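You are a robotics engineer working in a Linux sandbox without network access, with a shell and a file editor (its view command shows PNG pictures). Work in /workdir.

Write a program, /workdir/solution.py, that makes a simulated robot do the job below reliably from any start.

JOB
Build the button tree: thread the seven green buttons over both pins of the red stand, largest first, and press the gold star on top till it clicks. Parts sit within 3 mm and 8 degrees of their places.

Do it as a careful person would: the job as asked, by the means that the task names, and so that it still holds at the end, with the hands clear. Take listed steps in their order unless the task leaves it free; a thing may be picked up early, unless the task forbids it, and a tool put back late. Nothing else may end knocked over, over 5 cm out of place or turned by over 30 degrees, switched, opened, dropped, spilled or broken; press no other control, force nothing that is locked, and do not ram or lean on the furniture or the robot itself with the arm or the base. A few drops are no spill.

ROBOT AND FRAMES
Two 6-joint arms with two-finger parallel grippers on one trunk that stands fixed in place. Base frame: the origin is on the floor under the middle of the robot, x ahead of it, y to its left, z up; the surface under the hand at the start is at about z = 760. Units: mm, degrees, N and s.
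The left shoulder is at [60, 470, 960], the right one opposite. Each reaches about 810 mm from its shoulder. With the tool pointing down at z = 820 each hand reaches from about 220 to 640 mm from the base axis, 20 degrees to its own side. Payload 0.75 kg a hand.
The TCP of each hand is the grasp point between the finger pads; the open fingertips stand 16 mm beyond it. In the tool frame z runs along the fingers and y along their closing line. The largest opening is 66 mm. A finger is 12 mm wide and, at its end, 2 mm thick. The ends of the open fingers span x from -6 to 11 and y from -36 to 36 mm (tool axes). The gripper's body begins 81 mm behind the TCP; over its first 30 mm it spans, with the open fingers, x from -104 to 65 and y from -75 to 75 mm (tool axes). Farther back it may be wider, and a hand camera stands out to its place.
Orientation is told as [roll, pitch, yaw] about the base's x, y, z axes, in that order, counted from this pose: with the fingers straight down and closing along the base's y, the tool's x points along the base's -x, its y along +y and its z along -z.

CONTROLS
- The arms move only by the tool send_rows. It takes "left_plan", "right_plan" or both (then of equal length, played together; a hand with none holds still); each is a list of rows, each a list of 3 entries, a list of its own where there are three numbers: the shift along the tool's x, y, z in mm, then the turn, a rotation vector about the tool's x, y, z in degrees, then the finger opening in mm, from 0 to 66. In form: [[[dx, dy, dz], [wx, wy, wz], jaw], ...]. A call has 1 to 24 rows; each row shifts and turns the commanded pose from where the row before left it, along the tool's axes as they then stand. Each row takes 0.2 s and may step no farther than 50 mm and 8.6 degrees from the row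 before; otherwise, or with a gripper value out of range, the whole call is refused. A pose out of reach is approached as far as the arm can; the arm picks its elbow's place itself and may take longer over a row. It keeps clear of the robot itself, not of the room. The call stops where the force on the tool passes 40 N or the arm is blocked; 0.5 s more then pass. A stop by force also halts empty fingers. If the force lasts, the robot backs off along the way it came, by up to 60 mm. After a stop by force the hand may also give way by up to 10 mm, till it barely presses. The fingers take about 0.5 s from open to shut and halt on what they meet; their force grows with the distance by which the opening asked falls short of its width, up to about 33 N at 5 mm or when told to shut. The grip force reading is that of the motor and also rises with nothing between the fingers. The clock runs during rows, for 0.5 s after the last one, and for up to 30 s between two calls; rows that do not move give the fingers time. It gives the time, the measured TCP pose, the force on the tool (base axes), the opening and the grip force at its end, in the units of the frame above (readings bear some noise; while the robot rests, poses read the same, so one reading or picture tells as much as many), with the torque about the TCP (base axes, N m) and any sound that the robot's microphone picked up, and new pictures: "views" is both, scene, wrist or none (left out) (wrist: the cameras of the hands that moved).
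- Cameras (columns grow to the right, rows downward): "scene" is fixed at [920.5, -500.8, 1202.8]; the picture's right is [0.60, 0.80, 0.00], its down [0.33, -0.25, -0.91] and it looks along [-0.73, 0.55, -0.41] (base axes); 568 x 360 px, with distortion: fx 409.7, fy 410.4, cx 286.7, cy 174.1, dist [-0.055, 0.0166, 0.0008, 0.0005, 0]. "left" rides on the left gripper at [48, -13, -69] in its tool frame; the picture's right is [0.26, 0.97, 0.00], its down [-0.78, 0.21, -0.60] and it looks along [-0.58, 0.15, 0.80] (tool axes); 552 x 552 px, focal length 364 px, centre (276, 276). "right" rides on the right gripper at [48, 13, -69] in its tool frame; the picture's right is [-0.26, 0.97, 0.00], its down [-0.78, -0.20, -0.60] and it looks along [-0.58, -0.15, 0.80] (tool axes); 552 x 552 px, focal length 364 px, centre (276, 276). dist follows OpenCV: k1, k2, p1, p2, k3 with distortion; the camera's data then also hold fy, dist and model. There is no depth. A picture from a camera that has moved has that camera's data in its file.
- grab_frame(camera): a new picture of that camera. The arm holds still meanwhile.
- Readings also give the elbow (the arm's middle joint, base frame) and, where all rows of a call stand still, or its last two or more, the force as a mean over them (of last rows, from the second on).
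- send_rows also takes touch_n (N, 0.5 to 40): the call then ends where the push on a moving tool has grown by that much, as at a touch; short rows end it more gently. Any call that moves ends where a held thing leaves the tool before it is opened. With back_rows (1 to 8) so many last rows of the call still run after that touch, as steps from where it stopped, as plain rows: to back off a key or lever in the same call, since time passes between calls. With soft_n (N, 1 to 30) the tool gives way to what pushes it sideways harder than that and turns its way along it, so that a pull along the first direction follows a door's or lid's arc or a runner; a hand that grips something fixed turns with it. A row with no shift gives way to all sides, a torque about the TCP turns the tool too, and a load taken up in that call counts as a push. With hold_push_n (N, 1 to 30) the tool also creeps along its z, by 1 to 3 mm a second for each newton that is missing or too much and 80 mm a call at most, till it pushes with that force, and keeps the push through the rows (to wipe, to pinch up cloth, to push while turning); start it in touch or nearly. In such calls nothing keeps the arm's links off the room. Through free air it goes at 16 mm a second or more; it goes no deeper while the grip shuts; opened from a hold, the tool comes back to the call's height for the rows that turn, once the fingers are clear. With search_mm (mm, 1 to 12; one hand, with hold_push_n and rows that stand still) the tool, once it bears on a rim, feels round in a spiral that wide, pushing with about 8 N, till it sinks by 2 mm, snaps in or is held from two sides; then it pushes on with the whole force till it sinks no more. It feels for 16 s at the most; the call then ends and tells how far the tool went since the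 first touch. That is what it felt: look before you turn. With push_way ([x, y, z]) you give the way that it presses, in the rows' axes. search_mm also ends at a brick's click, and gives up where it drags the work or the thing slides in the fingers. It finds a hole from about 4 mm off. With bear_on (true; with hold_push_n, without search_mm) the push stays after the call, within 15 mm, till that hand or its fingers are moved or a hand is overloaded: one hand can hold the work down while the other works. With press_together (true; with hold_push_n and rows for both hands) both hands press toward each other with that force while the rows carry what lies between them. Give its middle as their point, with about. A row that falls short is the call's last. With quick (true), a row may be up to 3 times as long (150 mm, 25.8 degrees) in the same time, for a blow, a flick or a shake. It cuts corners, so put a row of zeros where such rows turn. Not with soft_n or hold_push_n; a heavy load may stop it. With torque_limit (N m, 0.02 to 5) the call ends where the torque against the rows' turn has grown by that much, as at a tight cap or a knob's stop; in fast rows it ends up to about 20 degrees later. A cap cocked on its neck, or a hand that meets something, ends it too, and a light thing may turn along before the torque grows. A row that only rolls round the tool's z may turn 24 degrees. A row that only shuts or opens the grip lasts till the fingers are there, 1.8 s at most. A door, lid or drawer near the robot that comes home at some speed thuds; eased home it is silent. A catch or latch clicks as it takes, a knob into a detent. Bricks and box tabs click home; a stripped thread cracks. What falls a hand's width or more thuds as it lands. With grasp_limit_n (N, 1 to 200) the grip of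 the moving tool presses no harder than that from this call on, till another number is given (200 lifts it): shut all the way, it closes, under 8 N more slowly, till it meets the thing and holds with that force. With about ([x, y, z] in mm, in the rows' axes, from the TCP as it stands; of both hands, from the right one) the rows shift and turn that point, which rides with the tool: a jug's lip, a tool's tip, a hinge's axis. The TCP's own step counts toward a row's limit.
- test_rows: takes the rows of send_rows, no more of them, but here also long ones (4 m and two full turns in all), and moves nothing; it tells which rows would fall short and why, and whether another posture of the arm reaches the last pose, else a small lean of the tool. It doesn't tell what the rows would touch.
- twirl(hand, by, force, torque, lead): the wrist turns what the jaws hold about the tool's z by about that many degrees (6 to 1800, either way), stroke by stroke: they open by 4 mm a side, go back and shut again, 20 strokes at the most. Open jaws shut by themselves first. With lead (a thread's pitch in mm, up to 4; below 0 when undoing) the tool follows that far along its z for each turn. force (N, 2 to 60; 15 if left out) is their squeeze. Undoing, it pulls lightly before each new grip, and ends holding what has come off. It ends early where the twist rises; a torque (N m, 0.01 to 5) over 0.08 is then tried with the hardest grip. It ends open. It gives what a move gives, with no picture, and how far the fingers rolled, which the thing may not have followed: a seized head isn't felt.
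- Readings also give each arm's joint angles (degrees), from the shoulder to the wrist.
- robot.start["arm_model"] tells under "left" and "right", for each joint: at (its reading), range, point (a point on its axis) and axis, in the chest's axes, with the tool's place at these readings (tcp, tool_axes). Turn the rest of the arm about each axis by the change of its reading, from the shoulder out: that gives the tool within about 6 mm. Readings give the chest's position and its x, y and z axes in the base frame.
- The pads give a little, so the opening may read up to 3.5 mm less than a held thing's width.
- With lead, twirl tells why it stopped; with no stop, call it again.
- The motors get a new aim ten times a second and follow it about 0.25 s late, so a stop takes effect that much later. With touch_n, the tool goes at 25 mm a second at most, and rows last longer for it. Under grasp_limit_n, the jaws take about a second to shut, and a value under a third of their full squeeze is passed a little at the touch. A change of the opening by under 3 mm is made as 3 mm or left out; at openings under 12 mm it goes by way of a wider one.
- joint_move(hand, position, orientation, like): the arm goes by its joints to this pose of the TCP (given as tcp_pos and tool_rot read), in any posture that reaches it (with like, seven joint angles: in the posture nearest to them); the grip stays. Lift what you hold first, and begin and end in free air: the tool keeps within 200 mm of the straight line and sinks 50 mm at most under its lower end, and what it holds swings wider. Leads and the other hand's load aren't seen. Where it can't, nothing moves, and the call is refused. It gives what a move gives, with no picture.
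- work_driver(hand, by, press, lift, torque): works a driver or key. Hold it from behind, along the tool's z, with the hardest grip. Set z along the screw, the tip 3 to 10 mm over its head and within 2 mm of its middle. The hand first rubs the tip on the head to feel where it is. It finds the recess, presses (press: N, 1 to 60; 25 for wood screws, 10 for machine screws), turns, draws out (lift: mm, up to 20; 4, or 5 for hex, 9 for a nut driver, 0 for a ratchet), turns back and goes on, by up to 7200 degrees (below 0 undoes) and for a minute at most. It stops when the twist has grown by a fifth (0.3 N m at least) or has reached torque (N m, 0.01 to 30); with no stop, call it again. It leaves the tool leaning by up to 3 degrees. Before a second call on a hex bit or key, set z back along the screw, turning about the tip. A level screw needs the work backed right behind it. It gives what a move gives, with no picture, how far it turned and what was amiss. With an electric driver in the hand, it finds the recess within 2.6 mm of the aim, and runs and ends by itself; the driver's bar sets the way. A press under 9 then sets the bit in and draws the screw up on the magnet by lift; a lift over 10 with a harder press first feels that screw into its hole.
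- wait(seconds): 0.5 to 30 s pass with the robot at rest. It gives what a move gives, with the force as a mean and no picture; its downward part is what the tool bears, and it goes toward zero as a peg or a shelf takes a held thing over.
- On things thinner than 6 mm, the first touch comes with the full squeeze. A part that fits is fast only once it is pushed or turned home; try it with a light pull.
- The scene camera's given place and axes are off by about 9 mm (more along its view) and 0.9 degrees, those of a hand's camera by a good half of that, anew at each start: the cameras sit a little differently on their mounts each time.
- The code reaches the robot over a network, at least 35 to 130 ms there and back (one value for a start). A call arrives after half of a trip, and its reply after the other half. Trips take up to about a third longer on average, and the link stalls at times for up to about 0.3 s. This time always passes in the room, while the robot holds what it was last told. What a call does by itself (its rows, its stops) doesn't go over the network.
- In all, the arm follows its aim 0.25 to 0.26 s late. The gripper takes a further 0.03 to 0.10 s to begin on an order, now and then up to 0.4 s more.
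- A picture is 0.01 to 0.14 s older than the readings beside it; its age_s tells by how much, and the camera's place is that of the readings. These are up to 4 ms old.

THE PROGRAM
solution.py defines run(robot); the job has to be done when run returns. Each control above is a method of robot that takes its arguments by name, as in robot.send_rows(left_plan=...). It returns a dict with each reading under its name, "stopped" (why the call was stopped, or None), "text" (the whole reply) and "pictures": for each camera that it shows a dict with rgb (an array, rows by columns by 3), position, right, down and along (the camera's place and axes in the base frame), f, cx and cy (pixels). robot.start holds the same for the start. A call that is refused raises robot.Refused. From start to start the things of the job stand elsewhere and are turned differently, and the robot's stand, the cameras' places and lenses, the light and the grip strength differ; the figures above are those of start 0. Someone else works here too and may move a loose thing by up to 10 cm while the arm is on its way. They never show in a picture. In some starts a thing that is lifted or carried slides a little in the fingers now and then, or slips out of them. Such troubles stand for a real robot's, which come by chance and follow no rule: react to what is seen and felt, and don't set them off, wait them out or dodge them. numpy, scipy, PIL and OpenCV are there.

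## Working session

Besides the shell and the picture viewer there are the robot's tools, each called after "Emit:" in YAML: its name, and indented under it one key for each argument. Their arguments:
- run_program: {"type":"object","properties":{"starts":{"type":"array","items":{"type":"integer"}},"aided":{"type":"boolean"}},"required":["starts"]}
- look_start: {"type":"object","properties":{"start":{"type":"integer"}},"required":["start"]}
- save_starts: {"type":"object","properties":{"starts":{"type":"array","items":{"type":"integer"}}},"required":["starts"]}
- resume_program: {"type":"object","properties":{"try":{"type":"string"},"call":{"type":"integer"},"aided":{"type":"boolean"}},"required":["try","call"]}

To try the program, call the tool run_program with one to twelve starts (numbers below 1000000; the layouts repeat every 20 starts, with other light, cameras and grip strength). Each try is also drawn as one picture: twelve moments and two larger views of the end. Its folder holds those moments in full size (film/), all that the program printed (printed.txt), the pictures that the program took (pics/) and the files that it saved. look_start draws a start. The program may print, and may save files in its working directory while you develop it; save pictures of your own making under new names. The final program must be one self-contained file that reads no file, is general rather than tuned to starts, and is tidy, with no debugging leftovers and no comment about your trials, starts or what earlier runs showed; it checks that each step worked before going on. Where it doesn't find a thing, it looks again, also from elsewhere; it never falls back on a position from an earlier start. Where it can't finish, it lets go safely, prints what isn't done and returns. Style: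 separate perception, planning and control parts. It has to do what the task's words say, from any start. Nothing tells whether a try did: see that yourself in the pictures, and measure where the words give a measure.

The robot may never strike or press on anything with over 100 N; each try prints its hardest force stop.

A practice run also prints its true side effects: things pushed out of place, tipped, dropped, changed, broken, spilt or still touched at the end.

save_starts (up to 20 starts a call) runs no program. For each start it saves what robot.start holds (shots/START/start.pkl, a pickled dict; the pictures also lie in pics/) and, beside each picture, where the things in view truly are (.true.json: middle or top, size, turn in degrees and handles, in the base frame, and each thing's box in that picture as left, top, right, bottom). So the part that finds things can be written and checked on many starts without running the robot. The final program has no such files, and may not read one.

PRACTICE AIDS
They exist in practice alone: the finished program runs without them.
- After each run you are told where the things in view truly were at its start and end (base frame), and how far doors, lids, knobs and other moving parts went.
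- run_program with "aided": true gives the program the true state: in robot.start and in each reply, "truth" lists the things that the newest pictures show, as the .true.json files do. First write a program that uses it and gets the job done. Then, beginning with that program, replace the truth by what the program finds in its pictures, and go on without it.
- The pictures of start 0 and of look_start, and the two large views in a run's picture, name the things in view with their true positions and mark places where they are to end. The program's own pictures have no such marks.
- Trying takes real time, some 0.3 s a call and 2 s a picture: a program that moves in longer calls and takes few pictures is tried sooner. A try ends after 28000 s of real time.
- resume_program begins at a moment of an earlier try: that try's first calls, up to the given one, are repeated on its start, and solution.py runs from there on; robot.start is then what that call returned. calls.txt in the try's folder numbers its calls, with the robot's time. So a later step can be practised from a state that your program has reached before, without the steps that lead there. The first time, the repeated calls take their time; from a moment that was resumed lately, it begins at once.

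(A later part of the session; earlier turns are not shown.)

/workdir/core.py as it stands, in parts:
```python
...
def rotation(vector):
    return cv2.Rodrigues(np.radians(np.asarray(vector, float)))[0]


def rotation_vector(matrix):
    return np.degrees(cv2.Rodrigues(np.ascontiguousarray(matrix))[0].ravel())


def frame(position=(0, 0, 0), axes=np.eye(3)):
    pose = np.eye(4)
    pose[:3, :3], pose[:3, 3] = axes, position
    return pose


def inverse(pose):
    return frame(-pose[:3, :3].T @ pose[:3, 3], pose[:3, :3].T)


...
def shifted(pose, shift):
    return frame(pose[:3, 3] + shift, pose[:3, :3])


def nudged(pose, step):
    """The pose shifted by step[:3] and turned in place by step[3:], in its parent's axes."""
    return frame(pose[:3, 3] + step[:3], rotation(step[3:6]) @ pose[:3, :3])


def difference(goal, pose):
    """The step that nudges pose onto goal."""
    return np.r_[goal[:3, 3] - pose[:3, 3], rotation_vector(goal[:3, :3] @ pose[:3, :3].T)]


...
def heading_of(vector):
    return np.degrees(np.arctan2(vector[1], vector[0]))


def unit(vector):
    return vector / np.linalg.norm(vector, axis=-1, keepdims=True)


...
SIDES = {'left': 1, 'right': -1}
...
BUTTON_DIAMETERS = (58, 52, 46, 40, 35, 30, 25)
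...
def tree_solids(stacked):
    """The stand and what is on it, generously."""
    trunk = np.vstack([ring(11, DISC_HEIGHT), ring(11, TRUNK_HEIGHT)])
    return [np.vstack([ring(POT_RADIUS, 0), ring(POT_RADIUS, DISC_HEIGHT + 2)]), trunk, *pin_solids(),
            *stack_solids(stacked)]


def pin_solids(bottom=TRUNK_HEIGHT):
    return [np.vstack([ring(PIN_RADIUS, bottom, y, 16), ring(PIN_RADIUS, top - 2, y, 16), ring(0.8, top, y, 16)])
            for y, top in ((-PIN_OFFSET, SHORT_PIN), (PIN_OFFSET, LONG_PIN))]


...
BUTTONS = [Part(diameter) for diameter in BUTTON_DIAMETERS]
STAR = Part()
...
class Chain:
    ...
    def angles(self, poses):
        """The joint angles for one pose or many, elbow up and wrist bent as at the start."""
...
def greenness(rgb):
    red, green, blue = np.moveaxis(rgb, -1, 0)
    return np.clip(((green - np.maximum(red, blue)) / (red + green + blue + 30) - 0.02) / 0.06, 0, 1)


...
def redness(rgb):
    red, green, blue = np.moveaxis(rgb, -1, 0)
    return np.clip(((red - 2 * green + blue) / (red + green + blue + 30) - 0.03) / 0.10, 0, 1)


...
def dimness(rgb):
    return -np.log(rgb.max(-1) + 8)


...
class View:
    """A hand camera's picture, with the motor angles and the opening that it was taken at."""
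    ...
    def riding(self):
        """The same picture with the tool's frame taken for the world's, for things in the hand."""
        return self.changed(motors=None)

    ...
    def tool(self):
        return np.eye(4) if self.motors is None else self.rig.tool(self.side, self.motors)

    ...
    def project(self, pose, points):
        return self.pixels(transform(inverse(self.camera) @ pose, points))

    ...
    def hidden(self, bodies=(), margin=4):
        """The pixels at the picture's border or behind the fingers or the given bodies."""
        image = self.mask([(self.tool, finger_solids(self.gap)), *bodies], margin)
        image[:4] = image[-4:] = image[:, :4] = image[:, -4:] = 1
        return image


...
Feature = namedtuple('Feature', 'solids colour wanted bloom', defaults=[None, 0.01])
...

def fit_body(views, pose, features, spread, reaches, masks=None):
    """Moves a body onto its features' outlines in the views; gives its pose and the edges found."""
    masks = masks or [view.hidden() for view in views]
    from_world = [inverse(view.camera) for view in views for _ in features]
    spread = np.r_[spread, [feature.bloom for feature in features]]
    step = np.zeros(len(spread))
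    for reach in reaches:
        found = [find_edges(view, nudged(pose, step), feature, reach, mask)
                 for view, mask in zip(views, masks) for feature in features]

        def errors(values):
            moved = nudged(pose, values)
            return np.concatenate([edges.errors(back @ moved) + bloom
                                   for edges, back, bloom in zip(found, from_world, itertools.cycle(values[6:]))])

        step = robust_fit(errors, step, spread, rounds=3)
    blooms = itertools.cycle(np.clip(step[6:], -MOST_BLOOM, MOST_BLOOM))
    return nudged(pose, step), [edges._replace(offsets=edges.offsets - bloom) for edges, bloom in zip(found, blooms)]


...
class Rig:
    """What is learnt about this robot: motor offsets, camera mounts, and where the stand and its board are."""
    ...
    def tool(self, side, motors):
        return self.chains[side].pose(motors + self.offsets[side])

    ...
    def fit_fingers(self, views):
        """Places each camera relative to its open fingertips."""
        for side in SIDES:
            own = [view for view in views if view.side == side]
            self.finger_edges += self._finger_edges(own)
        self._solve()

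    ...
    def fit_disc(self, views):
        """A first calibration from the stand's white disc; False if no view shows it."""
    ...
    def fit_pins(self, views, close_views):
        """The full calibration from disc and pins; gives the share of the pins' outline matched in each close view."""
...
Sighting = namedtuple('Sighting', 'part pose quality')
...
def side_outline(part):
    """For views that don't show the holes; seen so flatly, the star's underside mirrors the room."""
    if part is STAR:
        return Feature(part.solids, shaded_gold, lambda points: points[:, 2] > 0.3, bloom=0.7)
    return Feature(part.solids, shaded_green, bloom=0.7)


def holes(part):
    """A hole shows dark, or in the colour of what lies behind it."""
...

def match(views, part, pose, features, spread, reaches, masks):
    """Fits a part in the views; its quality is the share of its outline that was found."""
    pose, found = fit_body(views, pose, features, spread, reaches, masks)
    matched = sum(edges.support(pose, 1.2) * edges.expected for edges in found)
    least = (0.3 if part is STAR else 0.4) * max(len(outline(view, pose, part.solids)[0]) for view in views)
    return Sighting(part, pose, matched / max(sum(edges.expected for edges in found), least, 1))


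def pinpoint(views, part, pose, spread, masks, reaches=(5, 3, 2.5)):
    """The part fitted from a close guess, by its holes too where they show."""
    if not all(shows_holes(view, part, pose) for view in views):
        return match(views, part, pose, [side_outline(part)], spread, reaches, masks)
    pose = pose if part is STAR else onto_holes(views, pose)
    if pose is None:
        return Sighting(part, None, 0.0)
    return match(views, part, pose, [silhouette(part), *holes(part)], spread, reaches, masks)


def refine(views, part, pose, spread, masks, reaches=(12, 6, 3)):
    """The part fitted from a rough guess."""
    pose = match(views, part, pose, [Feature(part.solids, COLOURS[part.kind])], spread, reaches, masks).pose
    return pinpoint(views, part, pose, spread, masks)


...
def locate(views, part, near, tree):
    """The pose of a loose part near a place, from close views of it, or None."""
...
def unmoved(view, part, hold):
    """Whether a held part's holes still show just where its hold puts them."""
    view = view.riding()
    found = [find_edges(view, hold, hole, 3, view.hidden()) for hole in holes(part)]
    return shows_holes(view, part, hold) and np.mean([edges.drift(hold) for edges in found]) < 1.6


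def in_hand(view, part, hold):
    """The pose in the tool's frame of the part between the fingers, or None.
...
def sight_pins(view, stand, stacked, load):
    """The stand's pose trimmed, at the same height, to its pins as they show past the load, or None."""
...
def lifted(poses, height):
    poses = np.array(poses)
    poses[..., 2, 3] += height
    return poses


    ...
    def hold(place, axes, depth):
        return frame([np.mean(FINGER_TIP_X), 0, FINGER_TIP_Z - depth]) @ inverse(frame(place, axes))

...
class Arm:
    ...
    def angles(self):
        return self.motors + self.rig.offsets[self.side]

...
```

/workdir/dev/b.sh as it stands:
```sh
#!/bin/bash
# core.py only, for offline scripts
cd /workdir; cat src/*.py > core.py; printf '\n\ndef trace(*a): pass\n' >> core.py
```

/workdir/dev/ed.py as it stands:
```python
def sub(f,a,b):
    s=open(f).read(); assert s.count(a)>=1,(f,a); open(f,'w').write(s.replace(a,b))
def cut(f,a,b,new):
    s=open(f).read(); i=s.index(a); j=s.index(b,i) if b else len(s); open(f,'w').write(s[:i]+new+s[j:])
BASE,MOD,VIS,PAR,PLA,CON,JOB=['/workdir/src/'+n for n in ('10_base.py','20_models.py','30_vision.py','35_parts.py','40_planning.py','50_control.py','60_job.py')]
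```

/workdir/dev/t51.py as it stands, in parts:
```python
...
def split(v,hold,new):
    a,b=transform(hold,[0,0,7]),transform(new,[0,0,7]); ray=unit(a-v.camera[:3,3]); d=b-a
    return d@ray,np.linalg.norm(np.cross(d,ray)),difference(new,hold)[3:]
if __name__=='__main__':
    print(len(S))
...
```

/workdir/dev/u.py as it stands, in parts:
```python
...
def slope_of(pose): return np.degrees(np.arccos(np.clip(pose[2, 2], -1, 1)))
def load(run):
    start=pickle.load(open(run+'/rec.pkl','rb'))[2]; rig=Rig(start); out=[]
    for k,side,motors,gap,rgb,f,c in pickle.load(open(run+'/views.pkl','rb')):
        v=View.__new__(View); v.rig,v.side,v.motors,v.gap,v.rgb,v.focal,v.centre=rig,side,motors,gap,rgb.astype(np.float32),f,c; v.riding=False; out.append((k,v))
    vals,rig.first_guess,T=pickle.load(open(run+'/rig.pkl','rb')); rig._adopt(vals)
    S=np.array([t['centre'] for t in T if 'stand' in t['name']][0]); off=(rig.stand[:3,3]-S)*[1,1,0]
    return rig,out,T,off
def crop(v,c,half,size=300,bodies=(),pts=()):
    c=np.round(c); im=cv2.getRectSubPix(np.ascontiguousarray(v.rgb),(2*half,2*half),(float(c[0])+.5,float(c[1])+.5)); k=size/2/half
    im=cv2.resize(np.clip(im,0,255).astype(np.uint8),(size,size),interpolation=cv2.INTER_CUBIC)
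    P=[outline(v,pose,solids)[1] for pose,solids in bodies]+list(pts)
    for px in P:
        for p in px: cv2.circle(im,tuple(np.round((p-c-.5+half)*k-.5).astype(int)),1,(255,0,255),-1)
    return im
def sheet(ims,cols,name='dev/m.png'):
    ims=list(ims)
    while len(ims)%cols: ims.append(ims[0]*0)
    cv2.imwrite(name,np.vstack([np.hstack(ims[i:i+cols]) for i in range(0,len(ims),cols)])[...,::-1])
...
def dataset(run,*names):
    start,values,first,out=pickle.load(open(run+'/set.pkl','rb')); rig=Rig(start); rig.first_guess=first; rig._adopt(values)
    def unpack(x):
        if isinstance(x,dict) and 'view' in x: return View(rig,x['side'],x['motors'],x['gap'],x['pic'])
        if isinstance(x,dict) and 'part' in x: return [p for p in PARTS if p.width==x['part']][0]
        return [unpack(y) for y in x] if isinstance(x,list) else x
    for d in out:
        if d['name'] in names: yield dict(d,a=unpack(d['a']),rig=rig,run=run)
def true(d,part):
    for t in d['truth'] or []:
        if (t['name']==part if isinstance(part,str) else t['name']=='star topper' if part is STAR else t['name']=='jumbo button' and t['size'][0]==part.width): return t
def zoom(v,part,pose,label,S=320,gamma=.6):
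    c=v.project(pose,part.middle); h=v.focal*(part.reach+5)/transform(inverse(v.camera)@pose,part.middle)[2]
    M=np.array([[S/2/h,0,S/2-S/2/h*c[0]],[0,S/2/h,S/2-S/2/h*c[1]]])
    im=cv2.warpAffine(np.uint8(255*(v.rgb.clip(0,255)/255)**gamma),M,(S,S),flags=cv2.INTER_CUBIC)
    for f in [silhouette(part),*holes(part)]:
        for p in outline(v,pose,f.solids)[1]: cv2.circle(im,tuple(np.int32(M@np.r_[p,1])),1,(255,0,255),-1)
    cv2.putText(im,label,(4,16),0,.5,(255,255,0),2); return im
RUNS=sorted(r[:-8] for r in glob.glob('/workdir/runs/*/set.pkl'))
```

View /workdir/dev/m.png

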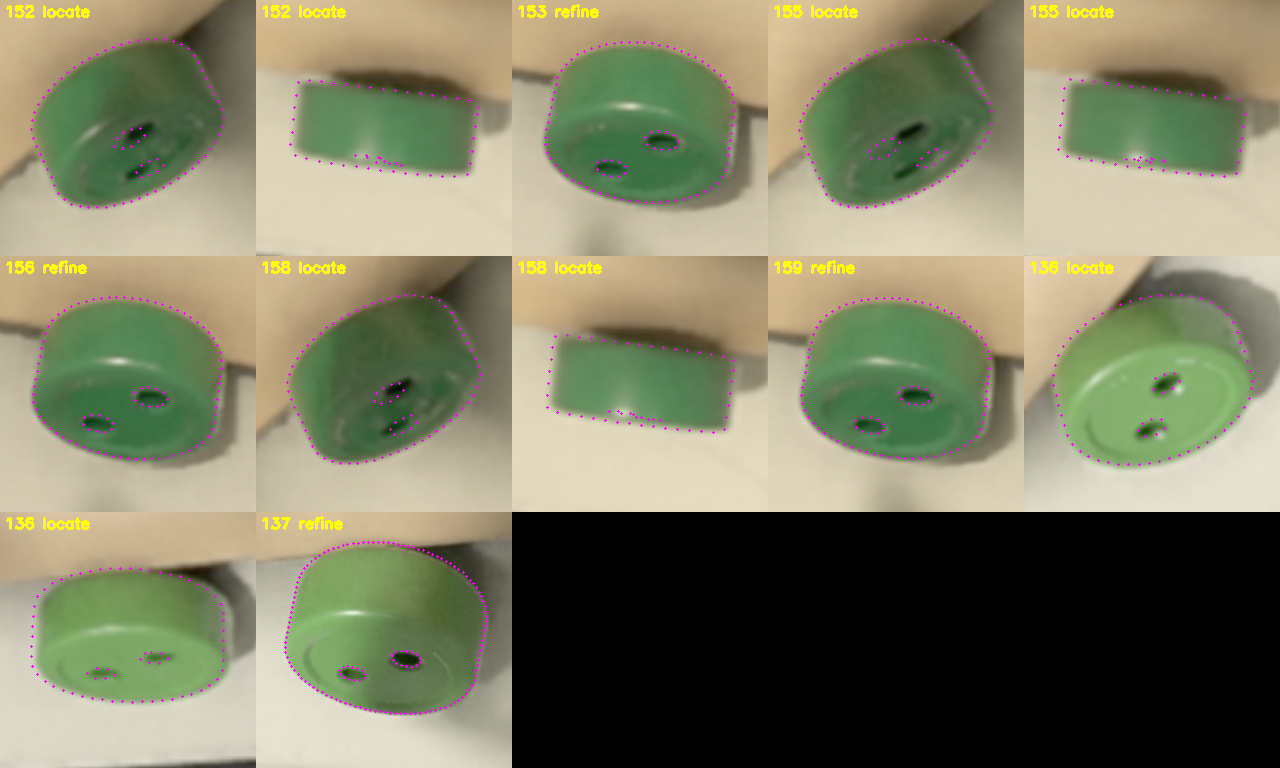

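View /workdir/dev/m2.png

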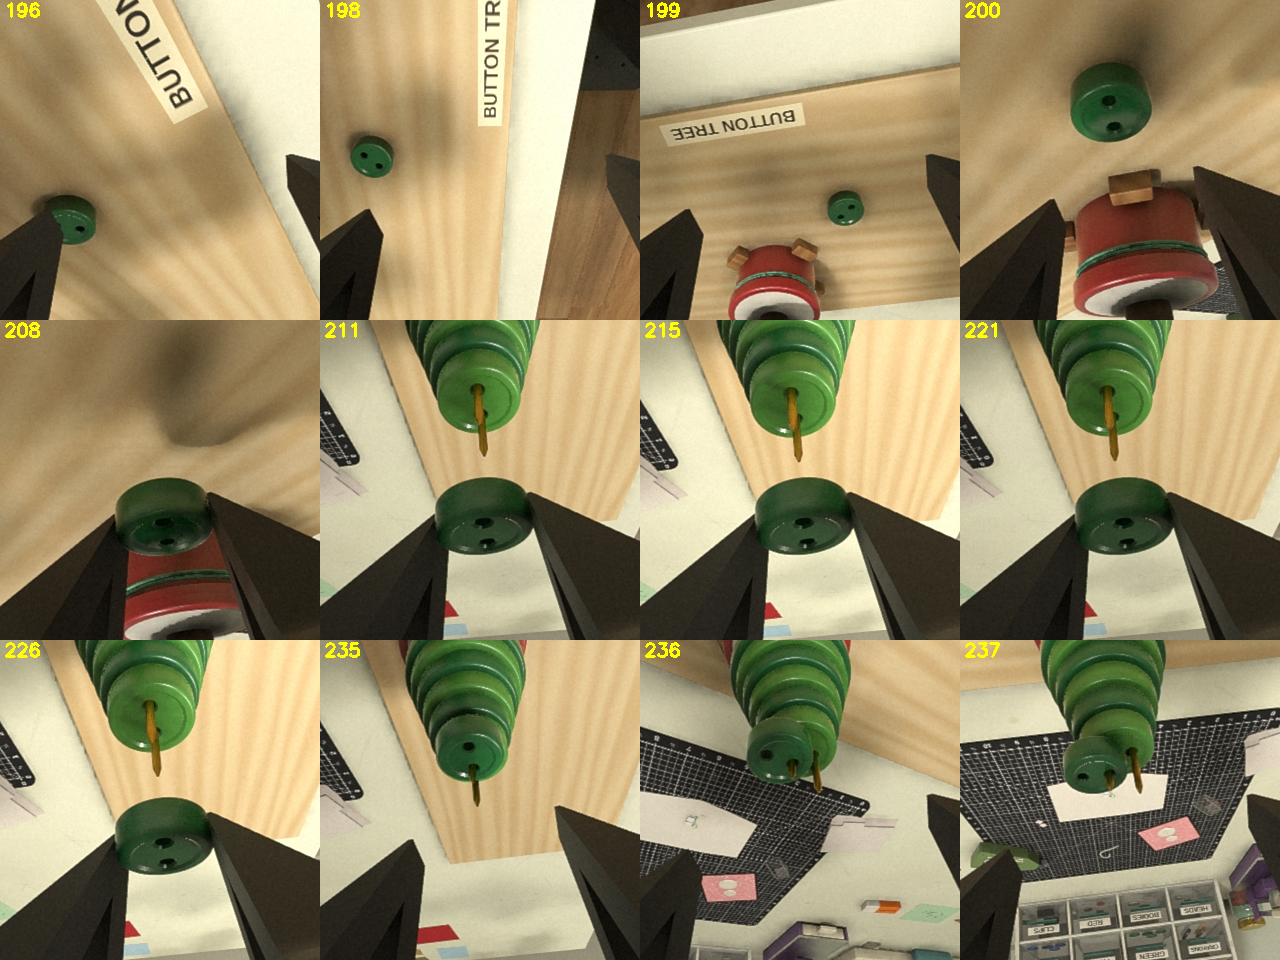

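```bash
cd /workdir/dev; cat > re.py.tmp <<'E'
E
rm re.py.tmp; cat > rebuild.py <<'E'
# views of an unrecorded run, rebuilt from its pictures' camera data
from u import *
import json,os
def views_of(run,start):
    rig=Rig(start); V={}
    for f in sorted(glob.glob(run+'/pics/*_left.json')+glob.glob(run+'/pics/*_right.json')):
        n,side=os.path.basename(f)[:-5].split('_'); j=json.load(open(f))
        if int(n)==0: continue
        cam=frame(j['position'],rotation(rotation_vector(np.c_[j['right'],j['down'],j['along']])))
        motors=rig.chains[side].angles(cam@inverse(rig.given_mounts[side]))
        V[int(n)]=(side,motors,j,f[:-5]+'.png')
    def get(n,gap=66):
        side,motors,j,f=V[n]; return View(rig,side,motors,gap,dict(j,rgb=cv2.imread(f)[...,::-1]))
    return rig,get,sorted(V)
def calibrate(rig,views,close):
    rig.fit_fingers(views); rig.fit_disc(views); rig.fit_disc(views+close[:6]); rig.fit_disc(views+close); return rig.fit_pins(views+close,close)
E
cat > t62.py <<'E'
from rebuild import *
start=rec.load('/workdir/runs/020_start27987')[0][2]
rig,get,ns=views_of('/workdir/runs/019_start27987',start); print(ns[:22])
for n in ns[:22]: print(n,get(n).tool[:3,3],end='; ')
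E
python3 t62.py | cut -c1-1500
cat > t63.py <<'E'
from u import *
ims=[]
for d in dataset('/workdir/runs/020_start27987','in_hand','sight_pins'):
    a=d['a']
    if not 165<d['n']<180: continue
    if d['name']=='in_hand':
        v=a[0]; t=true(d,a[1])
        for nm,h in (('before',a[2]),('after',d['r'])):
            W=v.tool@h; print(d['n'],nm,W[:3,3],'yaw %.1f'%heading_of(W[:3,0]),'slope %.1f'%slope_of(W),t and (t['centre'],t['yaw'],t['tilt'])); ims.append(zoom(v.riding(),a[1],h,'%d %s'%(d['n'],nm),320))
sheet(ims,4,'/workdir/dev/m.png')
E
python3 t63.py
```

```text
[5, 6, 7, 10, 12, 13, 16, 17, 19, 22, 23, 25, 26, 28, 29, 31, 33, 34, 36, 37, 42, 45]
5 [ 286.58  279.59 1016.42]; 6 [ 442.57  281.49 1017.73]; 7 [ 284.27   37.48 1018.  ]; 10 [ 287.4  -283.11 1014.25]; 12 [ 439.93 -281.73 1015.08]; 13 [ 287.56  -37.73 1017.02]; 16 [ 396.63  -19.39 1013.66]; 17 [469.47   1.78 980.12]; 19 [367.86 -73.7  978.81]; 22 [ 399.44 -147.99 1013.8 ]; 23 [ 385.59 -106.35  977.67]; 25 [ 445.33 -183.54  988.02]; 26 [ 445.68 -138.22  940.69]; 28 [ 423.92 -111.3   937.78]; 29 [ 435.35 -127.71  932.89]; 31 [ 425.67 -107.25  923.85]; 33 [ 436.26 -104.65  911.55]; 34 [ 439.88 -193.8   873.43]; 36 [ 480.86 -200.88  837.13]; 37 [ 495.54 -192.5   824.93]; 42 [ 493.14 -187.85  821.99]; 45 [ 464.16 -103.67  959.9 ]; 
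169 before [340.65 -60.06 806.15] yaw -136.2 slope 0.5 ([339.0, -60.0, 806.0], -46.0, 0)
169 after [340.47 -60.83 806.16] yaw -138.2 slope 0.8 ([339.0, -60.0, 806.0], -46.0, 0)
171 before [ 465.56 -101.47  950.36] yaw 0.3 slope 0.3 ([463.0, -103.0, 949.0], 76.0, 1)
171 after [ 465.24 -101.49  950.18] yaw -15.4 slope 0.5 ([463.0, -103.0, 949.0], 76.0, 1)
```

View /workdir/dev/m.png

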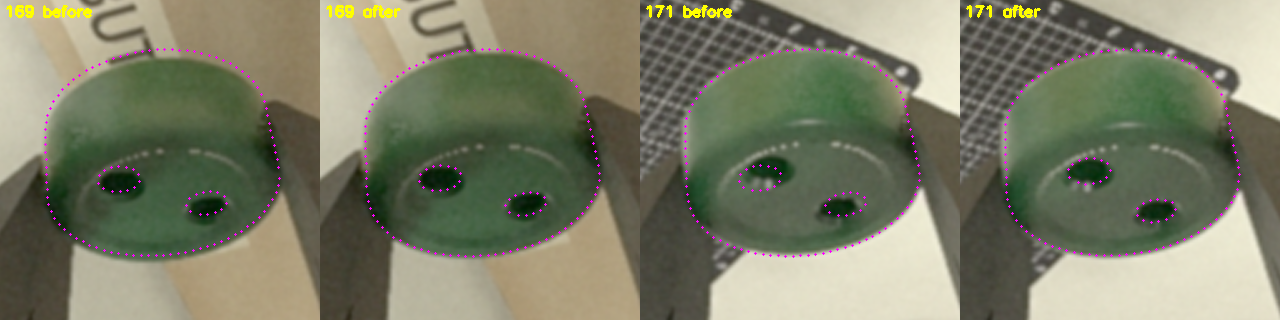

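```bash
cd /workdir/dev; cat > t62.py <<'E'
from rebuild import *
start=rec.load('/workdir/runs/020_start27987')[0][2]
rig,get,ns=views_of('/workdir/runs/019_start27987',start)
print(np.round(calibrate(rig,[get(n) for n in (5,6,7,10,12,13)],[get(n) for n in (16,17,19,22,23,25,26,28,29,31,33)]),2),rig.stand[:3,3],heading_of(rig.stand[:3,0]))
P=BUTTONS[6]; tree=(rig.stand,tree_solids(6))
pose=locate([get(198),get(199)],P,np.array([350,-60,774.]),tree); print('locate',pose[:3,3],heading_of(pose[:3,1]))
v=get(200,39); s=refine([v],P,pose,[1.5,1.5,1.5,.5,.5,.5],[v.hidden([tree])],(8,4,3)); print('pick',s.quality,difference(s.pose,pose))
v=get(208,23.9); hold=inverse(lifted(v.tool,-35))@s.pose; hold[1,3]=0; print('expected hold',hold[:3,3])
ims=[]; stand=rig.stand
for n in (208,211,215,221,226):
    v=get(n,23.9); ok=unmoved(v,P,hold); new=hold if ok and n>208 else in_hand(v,P,hold)
    print(n,'unmoved',ok,'hold',new[:3,3],difference(new,hold),'world',(v.tool@new)[:3,3],'holes %.0f'%heading_of((v.tool@new)[:3,1])); hold=new
    ims.append(zoom(v.riding(),P,hold,str(n),256))
    if n>208:
        st=sight_pins(v,stand,6,(v.tool@hold,P.solids)); print('    pins',None if st is None else difference(st,rig.stand)); stand=stand if st is None else st
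        ims.append(crop(v,v.project(stand,[0,0,135.]),60,256,[(stand,pin_solids(126))]))
v=get(235,39); ims.append(crop(v,v.project(stand,[0,0,135.]),60,256,[(stand,pin_solids(136))]))
sheet(ims,5,'/workdir/dev/m.png')
E
python3 t62.py | cut -c1-220
```

```text
[0.93 0.99 0.96 0.98 0.97 0.96 0.99 0.97 0.99 1.   0.98] [468.32 -99.24 769.36] 0.4592142846868707
locate [407.32 -39.1  772.51] 134.1919086883139
pick 1.0 [-0.71 -0.27  0.85 -0.11  0.22  0.08]
expected hold [3.31 0.   7.65]
208 unmoved False hold [ 0.67 -1.21 18.65] [-2.64 -1.21 11.   -2.05 -2.18  1.93] world [411.24 -45.23 799.7 ] holes 133
211 unmoved True hold [ 0.67 -1.21 18.65] [0. 0. 0. 0. 0. 0.] world [ 468.11 -102.56  945.33] holes -91
    pins [-1.09 -0.06 -0.    0.   -0.   -0.56]
215 unmoved True hold [ 0.67 -1.21 18.65] [0. 0. 0. 0. 0. 0.] world [ 466.65 -100.53  941.57] holes -92
    pins [-1.   -1.13 -0.    0.   -0.   -0.83]
221 unmoved True hold [ 0.67 -1.21 18.65] [0. 0. 0. 0. 0. 0.] world [465.43 -99.34 941.7 ] holes -91
    pins [-1.05 -1.08 -0.    0.   -0.   -0.76]
226 unmoved True hold [ 0.67 -1.21 18.65] [0. 0. 0. 0. 0. 0.] world [466.8  -97.48 941.36] holes -91
    pins [-0.93 -1.48 -0.    0.   -0.   -0.77]
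```

View /workdir/dev/m.png

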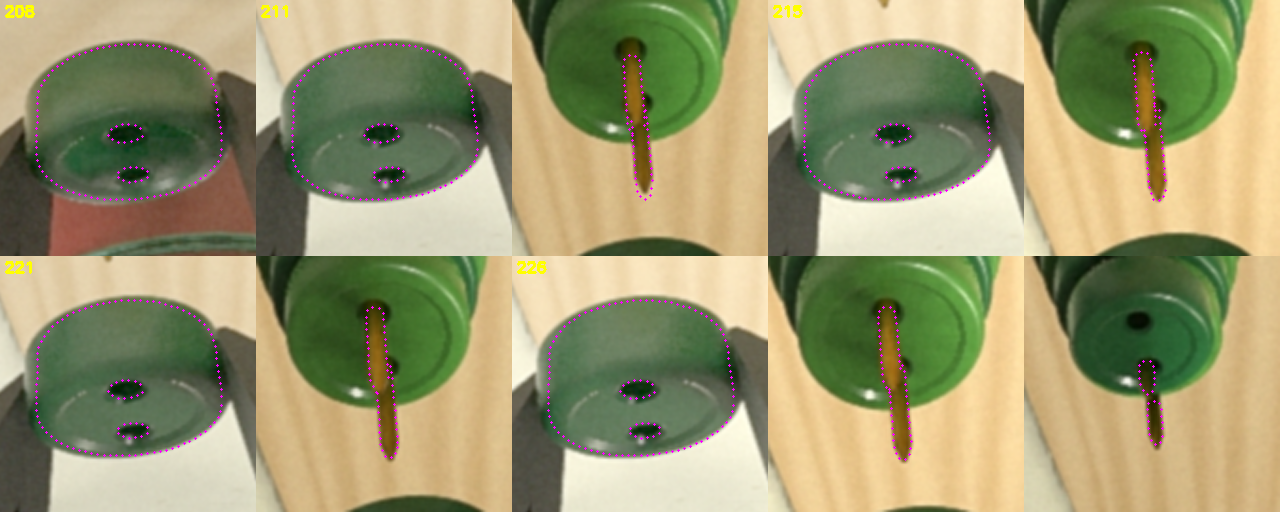

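```bash
cd /workdir/dev; cat > t64.py <<'E'
# in-hand cases for buttons: cache, and the y of the results
from u import *
import os
F='/workdir/dev/buttons.pkl'
if not os.path.exists(F):
    out=[]
    for run in RUNS:
        for d in dataset(run,'in_hand'):
            if d['a'][1] is not STAR:
                v=d['a'][0]; out.append(dict(run=run.split('/')[-1].replace('start',''),n=d['n'],side=v.side,gap=v.gap,mount=v.rig.mounts[v.side],f=v.focal,c=v.centre,rgb=np.uint8(v.rgb+.5),tool=v.tool,w=d['a'][1].width,hold=d['a'][2],r=d['r'],t=true(d,d['a'][1])))
    pickle.dump(out,open(F,'wb'))
B=pickle.load(open(F,'rb'))
class _R: pass
def view(b):
    v=View.__new__(View); v.rig=_R(); v.rig.mounts={b['side']:b['mount']}; v.side,v.motors,v.gap,v.rgb,v.focal,v.centre=b['side'],None,b['gap'],np.float32(b['rgb']),b['f'],b['c']; return v
def part(b): return BUTTONS[BUTTON_DIAMETERS.index(b['w'])]
def split(b,new,ref=None):
    ref=b['hold'] if ref is None else ref
    ray=unit((ref-b['mount'])[:3,3]); d=(new-ref)[:3,3]; return d@ray,np.linalg.norm(np.cross(d,ray))
if __name__=='__main__':
    print(len(B)); R={}
    for b in B:
        if b['r'] is not None: R.setdefault((b['run'],b['side']),[]).append((b['r'][1,3]*SIDES[b['side']],*split(b,b['r']),b['w']))
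    A=np.vstack(list(R.values())); print('y',np.percentile(A[:,0],[0,2,16,50,84,98,100])); print('along',np.percentile(A[:,1],[0,2,16,50,84,98,100])); print('across',np.percentile(A[:,2],[0,2,16,50,84,98,100]))
    print('means by run',np.array([np.median(np.array(r)[:,0]) for r in R.values() if len(r)>4]))
    print('spread in run',np.array([np.std(np.array(r)[:,0]) for r in R.values() if len(r)>4]))
    for w in BUTTON_DIAMETERS: print(w,np.percentile(A[A[:,3]==w,0],[5,50,95]),np.percentile(A[A[:,3]==w,1],[0,5,50,95,100]))
    for b in B:
        if b['r'] is not None and (abs(split(b,b['r'])[0])>2.5 or split(b,b['r'])[1]>2.5): print(b['run'],b['n'],b['w'],np.array(split(b,b['r'])),'y %.2f'%b['r'][1,3],b['r'][:3,3],difference(b['r'],b['hold'])[3:])
E
timeout 550 python3 t64.py | cut -c1-200 | head -70
```

```text
328
y [-0.42 -0.32 -0.13  0.01  0.17  0.49  2.72]
along [-4.8  -1.49 -0.23  0.14  0.71  2.74  5.09]
across [0.02 0.07 0.21 0.49 1.08 3.64 5.97]
means by run [-0.   -0.08 -0.01 -0.02 -0.08  0.02 -0.11 -0.04  0.15 -0.04 -0.07  0.5  -0.19  0.03 -0.05 -0.13 -0.01 -0.01  0.19 -0.1   0.04  0.01  0.31 -0.07 -0.15  0.13  0.08 -0.02
  0.27 -0.11  0.05  0.09  0.11]
spread in run [0.05 0.06 0.04 0.12 0.07 0.81 0.14 0.07 0.27 0.14 0.08 0.06 0.15 0.15 0.1  0.08 0.08 0.1  0.19 0.08 0.1  0.09 0.14 0.04 0.05 0.11 0.1  0.12 0.1  0.21 0.13 0.18 0.12]
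58 [-0.19 -0.    0.19] [-1.43 -0.6   0.07  1.78  4.95]
52 [-0.19  0.01  0.28] [-1.51 -0.68  0.17  1.71  3.77]
46 [-0.16  0.03  0.47] [-1.97 -0.92  0.03  1.1   2.67]
40 [-0.35 -0.14  0.2 ] [-1.66 -0.43  0.23  1.68  4.26]
35 [-0.15  0.03  0.39] [-1.47 -0.5   0.11  1.07  1.43]
30 [-0.16  0.03  0.26] [-1.96 -0.69  0.16  1.12  1.75]
25 [-0.18  0.05  0.44] [-4.8  -1.25  0.13  1.54  5.09]
012_2 166 25 [2.81 1.9 ] y -0.18 [ 5.44 -0.18 15.07] [ 0.68 -0.9  -1.81]
012_3 92 40 [-0.09  2.92] y -0.06 [ 3.61 -0.06 12.43] [-1.91  0.05 -1.01]
012_4 82 46 [2.67 1.64] y -0.06 [ 1.55 -0.06 13.79] [-0.35 -4.05 18.97]
012_6 101 40 [-1.66  2.74] y 0.02 [ 4.74  0.02 12.49] [-1.67 -0.09 -1.32]
012_6 155 25 [5.09 2.61] y 2.72 [ 2.8   2.72 17.9 ] [ -9.24  -0.64 -23.53]
012_6 156 25 [-4.8   2.02] y 0.11 [ 4.92  0.11 13.92] [ 9.83  0.33 24.8 ]
013_11 53 52 [1.77 4.78] y 0.16 [ 7.    0.16 16.37] [ 1.43 -0.75  1.48]
013_7 35 58 [4.57 3.53] y -0.19 [ 5.62 -0.19 17.99] [ 0.   -0.54  0.07]
013_8 89 40 [4.26 1.95] y 0.08 [ 3.85  0.08 16.85] [-0.9  -0.33 -2.52]
014_14 33 58 [4.95 4.46] y 0.02 [ 6.03  0.02 20.24] [-0.33  0.72  1.01]
014_15 84 40 [1.68 5.68] y -0.02 [ 9.96 -0.02 17.69] [ 0.08  0.99 -0.86]
014_17 53 52 [3.77 3.75] y 0.02 [ 5.36  0.02 18.91] [-0.12 -1.6  -0.73]
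014_17 86 46 [2.48 3.07] y -0.03 [ 6.88 -0.03 16.13] [-0.23 -0.87 -1.47]
016_2302 82 46 [-0.33  3.96] y 0.07 [ 5.24  0.07 13.41] [-0.1  -0.61  0.53]
016_30407 103 40 [4.25 1.13] y 0.18 [ 4.43  0.18 17.77] [ 0.92 -0.47 -0.02]
018_12 31 58 [2.08 5.09] y -0.04 [ 8.97 -0.04 18.01] [-0.11  1.57  0.23]
020_36866 107 40 [1.38 5.97] y -0.35 [ 7.8  -0.35 17.95] [-2.34  2.41 -1.65]
```

```bash
cd /workdir/dev; cat >> t62.py <<'E'
extra=[]
for n in (208,211,215,226):
    v=get(n,23.9); h=frame([3.31,0,7.65],hold[:3,:3])
    extra.append(dict(run='019_27987',n=n,side=v.side,gap=v.gap,mount=rig.mounts[v.side],f=v.focal,c=v.centre,rgb=np.uint8(v.rgb+.5),tool=v.tool,w=25,hold=h,r=None,t=None))
pickle.dump(extra,open('/workdir/dev/extra.pkl','wb'))
E
python3 t62.py >/dev/null; cat > t65.py <<'E'
from t64 import *
X=pickle.load(open('/workdir/dev/extra.pkl','rb'))
def variant(y1,y2):
    def f(view, part, hold):
        masks=[view.hidden()]
        seen = pinpoint([view], part, hold, [0.5, 0.5, 0.5, 1, 1, 2], masks, (8, 5, 3, 2.5))
        if seen.quality > 0.7 and np.linalg.norm((seen.pose - hold)[:3, 3])<1.8 and abs(seen.pose[:3, 2] @ hold[:3, 2])>.996: return seen
        best = max(seen, Sighting(part, None, 0.6), key=lambda seen: seen.quality)
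        for (x, z), turn in itertools.product(((0, 0), (6, 0), (-6, 0), (0, 6)), (0, -20, 20)):
            start = nudged(hold, np.array([x, 0, z, 0, turn, 0]))
            rough=match([view],part,start,[Feature(part.solids,greenness)],[4,y1,4,4,15,4],(16,8,4),masks).pose
            seen=pinpoint([view],part,rough,[4,y2,4,4,15,4],masks)
            if seen.quality > best.quality - 0.03 and abs(seen.pose[1, 3] - hold[1, 3]) < 1.5:
                best = seen
                if best.quality > 0.8: break
        return best
    return f
V={'old':variant(.3,.3),'a':variant(.01,.15),'b':variant(.01,.07),'c':variant(.01,.3)}
if __name__=='__main__':
    k=int(sys.argv[1])
    if k==0:
        ims=[]
        for b in X:
            for nm,f in V.items():
                s=f(view(b),part(b),b['hold']); print(b['n'],nm,'%.2f'%s.quality,None if s.pose is None else s.pose[:3,3])
                if b['n'] in(208,211) and s.pose is not None: ims.append(zoom(view(b),part(b),s.pose,'%d %s'%(b['n'],nm),320))
        sheet(ims,4,'/workdir/dev/m.png')
    rng=np.random.default_rng(k); R={nm:[] for nm in V}
    for b in B[k::2]:
        if b['r'] is None or abs(b['r'][1,3])>1: continue
        a=rng.uniform(0,2*np.pi); h=shifted(b['r'],5*np.array([np.cos(a),0,np.sin(a)])); h[1,3]=0
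        for nm,f in V.items():
            s=f(view(b),part(b),h); R[nm].append((np.nan,np.nan,0) if s.pose is None else (*split(b,s.pose,b['r']),s.quality))
        if any(not abs(R[nm][-1][0])<3.5 for nm in V): print(b['run'],b['n'],b['w'],'y %.2f'%b['r'][1,3],*['%s %.1f q%.2f |'%(nm,R[nm][-1][0],R[nm][-1][2]) for nm in V])
    for nm in V: a=np.array(R[nm]); print(nm,len(a),'none',np.isnan(a[:,0]).sum(),'along',np.nanpercentile(a[:,0],[0,2,16,50,84,98,100]),'q',np.percentile(a[:,2],[2,50]))
E
export OMP_NUM_THREADS=1; (timeout 560 python3 t65.py 1 > /tmp/o1 2>&1 &  timeout 560 python3 t65.py 0 > /tmp/o0 2>&1; wait); cut -c1-160 /tmp/o0 | head -50; cut -c1-160 /tmp/o1 | head -40
```

```text
208 old 0.74 [-0.2  -1.41 19.83]
208 a 0.76 [ 1.65 -0.98 17.32]
208 b 0.76 [ 1.62 -0.99 17.36]
208 c 0.78 [ 1.73 -0.96 17.21]
211 old 0.95 [ 5.29 -0.43 12.48]
211 a 0.96 [ 6.17 -0.21 11.23]
211 b 0.95 [ 6.51 -0.14 10.76]
211 c 0.95 [ 5.88 -0.29 11.66]
215 old 0.94 [ 4.07 -0.65 13.96]
215 a 0.93 [ 5.71 -0.25 11.73]
215 b 0.93 [ 6.06 -0.15 11.27]
215 c 0.94 [ 4.7 -0.5 13.1]
226 old 0.94 [ 3.99 -0.67 14.04]
226 a 0.94 [ 5.42 -0.3  12.03]
226 b 0.93 [ 5.81 -0.2  11.51]
226 c 0.94 [ 4.63 -0.51 13.14]
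012_3 133 30 y 0.06 old 1.6 q0.85 | a 1.0 q0.84 | b 0.4 q0.84 | c 6.8 q0.80 |
013_6 163 25 y 0.15 old 4.2 q0.90 | a 4.2 q0.90 | b 4.2 q0.90 | c 4.2 q0.90 |
016_1021 129 35 y -0.06 old -5.0 q0.76 | a -5.0 q0.76 | b -5.0 q0.76 | c -5.0 q0.76 |
016_1021 209 25 y 0.11 old -1.0 q0.80 | a -4.8 q0.82 | b -4.9 q0.84 | c -3.1 q0.82 |
016_56609 149 25 y -0.31 old -5.7 q0.95 | a -5.7 q0.95 | b -5.7 q0.95 | c -5.7 q0.95 |
016_712345 157 25 y 0.06 old -5.4 q0.80 | a -5.4 q0.80 | b -5.4 q0.80 | c -5.4 q0.80 |
017_9 335 25 y -0.48 old -3.9 q0.98 | a -3.9 q0.98 | b -3.9 q0.98 | c -3.9 q0.98 |
018_12 192 25 y 0.21 old -4.9 q0.79 | a -4.9 q0.79 | b -4.9 q0.79 | c -4.9 q0.79 |
020_27987 81 46 y -0.04 old -4.0 q0.93 | a -4.0 q0.93 | b -4.0 q0.93 | c -4.0 q0.93 |
020_36866 52 58 y 0.10 old 10.4 q0.83 | a -0.1 q1.00 | b 0.1 q1.00 | c -0.2 q1.00 |
old 163 none 0 along [-5.68 -4.66 -0.42  0.1   0.72  2.43 10.4 ] q [0.7  0.97]
a 163 none 0 along [-5.68 -4.84 -0.66  0.02  0.7   2.16  4.21] q [0.69 0.97]
b 163 none 0 along [-5.68 -4.87 -0.9  -0.03  0.79  2.46  4.21] q [0.7  0.96]
c 163 none 0 along [-5.68 -4.66 -0.55  0.02  0.51  2.35  6.84] q [0.71 0.97]
012_6 46 58 y -0.02 old -0.1 q0.98 | a 9.8 q0.84 | b 9.9 q0.84 | c 9.4 q0.84 |
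013_7 49 52 y -0.13 old -4.1 q0.94 | a -4.1 q0.94 | b -4.1 q0.94 | c -4.1 q0.94 |
013_8 109 35 y 0.02 old -4.8 q0.96 | a -4.8 q0.96 | b -4.8 q0.96 | c -4.8 q0.96 |
013_9 141 30 y -0.45 old -3.6 q0.93 | a -3.6 q0.93 | b -3.6 q0.93 | c -3.6 q0.93 |
014_15 195 25 y 0.03 old -4.7 q0.94 | a -4.7 q0.94 | b -4.7 q0.94 | c -4.7 q0.94 |
014_17 183 25 y -0.03 old -4.4 q0.96 | a -4.4 q0.96 | b -4.4 q0.96 | c -4.4 q0.96 |
014_18 146 35 y 0.06 old 5.3 q0.87 | a 5.3 q0.87 | b 5.3 q0.87 | c 5.3 q0.87 |
020_81240 176 25 y -0.18 old -1.0 q1.00 | a -2.7 q0.94 | b -3.6 q0.94 | c -1.5 q0.94 |
old 163 none 0 along [-4.83 -4.   -0.61 -0.07  0.41  2.11  5.28] q [0.76 0.97]
a 163 none 0 along [-4.83 -4.   -0.84 -0.13  0.44  2.2   9.76] q [0.77 0.97]
b 163 none 0 along [-4.83 -4.   -0.82 -0.15  0.55  2.28  9.86] q [0.78 0.97]
c 163 none 0 along [-4.83 -4.   -0.89 -0.16  0.37  2.21  9.45] q [0.74 0.97]
```

View /workdir/dev/m.png

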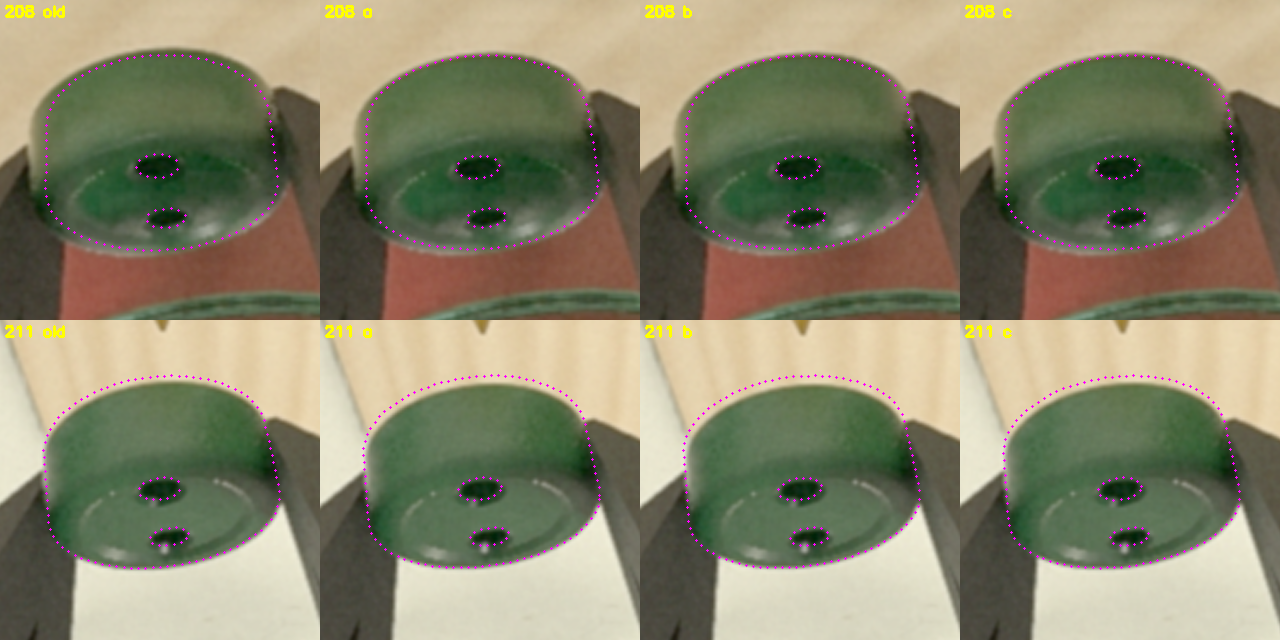

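```bash
cd /workdir/dev; python3 - <<'E'
from ed import *
sub(VIS,'''def fit_body(views, pose, features, spread, reaches, masks=None):
    """Moves a body onto its features' outlines in the views; gives its pose and the edges found."""
''','''def fit_body(views, pose, features, spread, reaches, masks=None, anchor=None):
    """Moves a body onto its features' outlines in the views; gives its pose and the edges found.

    The spread is about the given pose, or about the anchor where its place is better known.
    """
''')
sub(VIS,'''    step = np.zeros(len(spread))
    for reach in reaches:
''','''    step = np.zeros(len(spread))
    if anchor is not None:
        step[:3], pose = pose[:3, 3] - anchor, frame(anchor, pose[:3, :3])
    for reach in reaches:
''')
sub(PAR,'''def match(views, part, pose, features, spread, reaches, masks):''','''def match(views, part, pose, features, spread, reaches, masks, anchor=None):''')
sub(PAR,'''fit_body(views, pose, features, spread, reaches, masks)
    matched''','''fit_body(views, pose, features, spread, reaches, masks, anchor)
    matched''')
sub(PAR,'masks, reaches=(5, 3, 2.5)):','masks, reaches=(5, 3, 2.5), anchor=None):')
sub(PAR,'[side_outline(part)], spread, reaches, masks)','[side_outline(part)], spread, reaches, masks, anchor)')
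sub(PAR,'*holes(part)], spread, reaches, masks)','*holes(part)], spread, reaches, masks, anchor)')
E
./b.sh; cat > t65.py <<'E'
from t64 import *
X=pickle.load(open('/workdir/dev/extra.pkl','rb'))
G0=core.shaded_green
def G1(rgb): return np.stack([greenness(rgb),0.6*dimness(rgb),-redness(rgb)],-1)
def variant(y1,y2,anch,cue,xz=4,reach=(5,3,2.5)):
    def f(view, part, hold):
        core.shaded_green=cue
        masks=[view.hidden()]
        seen = pinpoint([view], part, hold, [0.5, 0.5, 0.5, 1, 1, 2], masks, (8, 5, 3, 2.5))
        if seen.quality > 0.7 and np.linalg.norm((seen.pose - hold)[:3, 3])<1.8 and abs(seen.pose[:3, 2] @ hold[:3, 2])>.996: return seen
        best = max(seen if not anch else Sighting(part,None,0), Sighting(part, None, 0.6), key=lambda seen: seen.quality)
        A=hold[:3,3] if anch else None
        for (x, z), turn in itertools.product(((0, 0), (6, 0), (-6, 0), (0, 6)), (0, -20, 20)):
            start = nudged(hold, np.array([x, 0, z, 0, turn, 0]))
            rough=match([view],part,start,[Feature(part.solids,greenness)],[xz,y1,xz,4,15,4],(16,8,4),masks,A).pose
            seen=pinpoint([view],part,rough,[xz,y2,xz,4,15,4],masks,reach,anchor=A)
            if seen.quality > best.quality - 0.03*(not anch) and abs(seen.pose[1, 3] - hold[1, 3]) < 1.5:
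                best = seen
                if best.quality > (.9 if anch else 0.8): break
        return best
    return f
V={'old':variant(.3,.3,0,G0),'a':variant(.05,.2,1,G0),'b':variant(.05,.2,1,G1),'c':variant(.05,.2,1,G1,3,(7,4,3,2.5))}
if __name__=='__main__':
    k=int(sys.argv[1])
    if k==0:
        ims=[]
        for b in X[:2]:
          for h in (b['hold'],frame([4.5,0,12],b['hold'][:3,:3]),frame([.67,0,18.65],b['hold'][:3,:3])):
            print(b['n'],h[:3,3],end=': ')
            for nm,f in V.items():
                s=f(view(b),part(b),h); print(nm,'%.2f'%s.quality,None if s.pose is None else s.pose[:3,3].round(1),end=' | ')
            print()
    rng=np.random.default_rng(k); R={nm:[] for nm in V}
    for b in B[k::2]:
        if b['r'] is None or abs(b['r'][1,3])>1: continue
        ray=unit((b['r']-b['mount'])[:3,3]*[1,0,1]); across=np.cross(ray,[0,1,0])
        h=shifted(b['r'],rng.uniform(-4.5,1)*ray+rng.choice([-1,1])*rng.uniform(2,5)*across); h[1,3]=0
        for nm,f in V.items():
            s=f(view(b),part(b),h); R[nm].append((np.nan,np.nan,0) if s.pose is None else (*split(b,s.pose,b['r']),s.quality))
        if any(not abs(R[nm][-1][0])<3.5 for nm in V): print(b['run'],b['n'],b['w'],'y %.2f'%b['r'][1,3],*['%s %.1f q%.2f |'%(nm,R[nm][-1][0],R[nm][-1][2]) for nm in V])
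    for nm in V: a=np.array(R[nm]); print(nm,len(a),'none',np.isnan(a[:,0]).sum(),'along',np.nanpercentile(a[:,0],[0,2,16,50,84,98,100]),'q',np.percentile(a[:,2],[2,10,50]))
E
export OMP_NUM_THREADS=1; (timeout 570 python3 t65.py 1 > /tmp/o1 2>&1 &  timeout 570 python3 t65.py 0 > /tmp/o0 2>&1; wait); cut -c1-200 /tmp/o0 | head -40; cut -c1-160 /tmp/o1 | head -30
```

```text
208 [3.31 0.   7.65]: old 0.74 [-0.2 -1.4 19.8] | a 0.76 [ 5.  -0.2 12.6] | b 0.93 [ 6.7 -0.1 10.4] | c 0.93 [ 6.7 -0.1 10.4] | 
208 [ 4.5  0.  12. ]: old 0.72 [ 0.  -1.4 19.5] | a 0.78 [ 4.7 -0.2 13.1] | b 0.82 [ 5.7 -0.7 11.7] | c 0.82 [ 5.7 -0.7 11.7] | 
208 [ 0.67  0.   18.65]: old 0.71 [ 0.1 -1.3 19.4] | a 0.80 [ 4.  -0.3 14. ] | b 0.81 [ 0.7 -1.3 18.5] | c 0.81 [ 0.7 -1.3 18.5] | 
211 [3.31 0.   7.65]: old 0.95 [ 5.3 -0.4 12.5] | a 0.95 [ 6.3 -0.2 11.1] | b 0.95 [ 6.3 -0.2 11.1] | c 0.95 [ 6.3 -0.2 11.1] | 
211 [ 4.5  0.  12. ]: old 0.95 [ 5.8 -0.3 11.8] | a 0.95 [ 5.8 -0.3 11.8] | b 0.95 [ 5.8 -0.3 11.8] | c 0.95 [ 5.8 -0.3 11.8] | 
211 [ 0.67  0.   18.65]: old 0.81 [ 0.6 -1.4 18.8] | a 0.81 [ 0.6 -1.4 18.8] | b 0.81 [ 0.6 -1.4 18.8] | c 0.81 [ 0.6 -1.4 18.8] | 
old 163 none 0 along [-2.62 -1.51 -0.49  0.05  0.66  1.7   2.51] q [0.69 0.87 0.97]
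a 163 none 0 along [-1.95 -1.43 -0.61 -0.03  0.44  1.26  2.26] q [0.7  0.88 0.97]
b 163 none 0 along [-1.95 -1.43 -0.55 -0.03  0.41  1.26  2.24] q [0.7  0.88 0.97]
c 163 none 0 along [-2.37 -1.62 -0.58 -0.05  0.4   1.25  2.33] q [0.7  0.86 0.97]
old 163 none 0 along [-2.96 -1.43 -0.54 -0.    0.49  2.08  2.91] q [0.75 0.85 0.97]
a 163 none 0 along [-2.99 -1.59 -0.71 -0.07  0.43  1.42  1.78] q [0.77 0.87 0.98]
b 163 none 0 along [-2.99 -1.59 -0.71 -0.07  0.43  1.42  1.78] q [0.77 0.87 0.98]
c 163 none 0 along [-2.94 -1.63 -0.81 -0.13  0.4   1.47  1.87] q [0.76 0.86 0.98]
```

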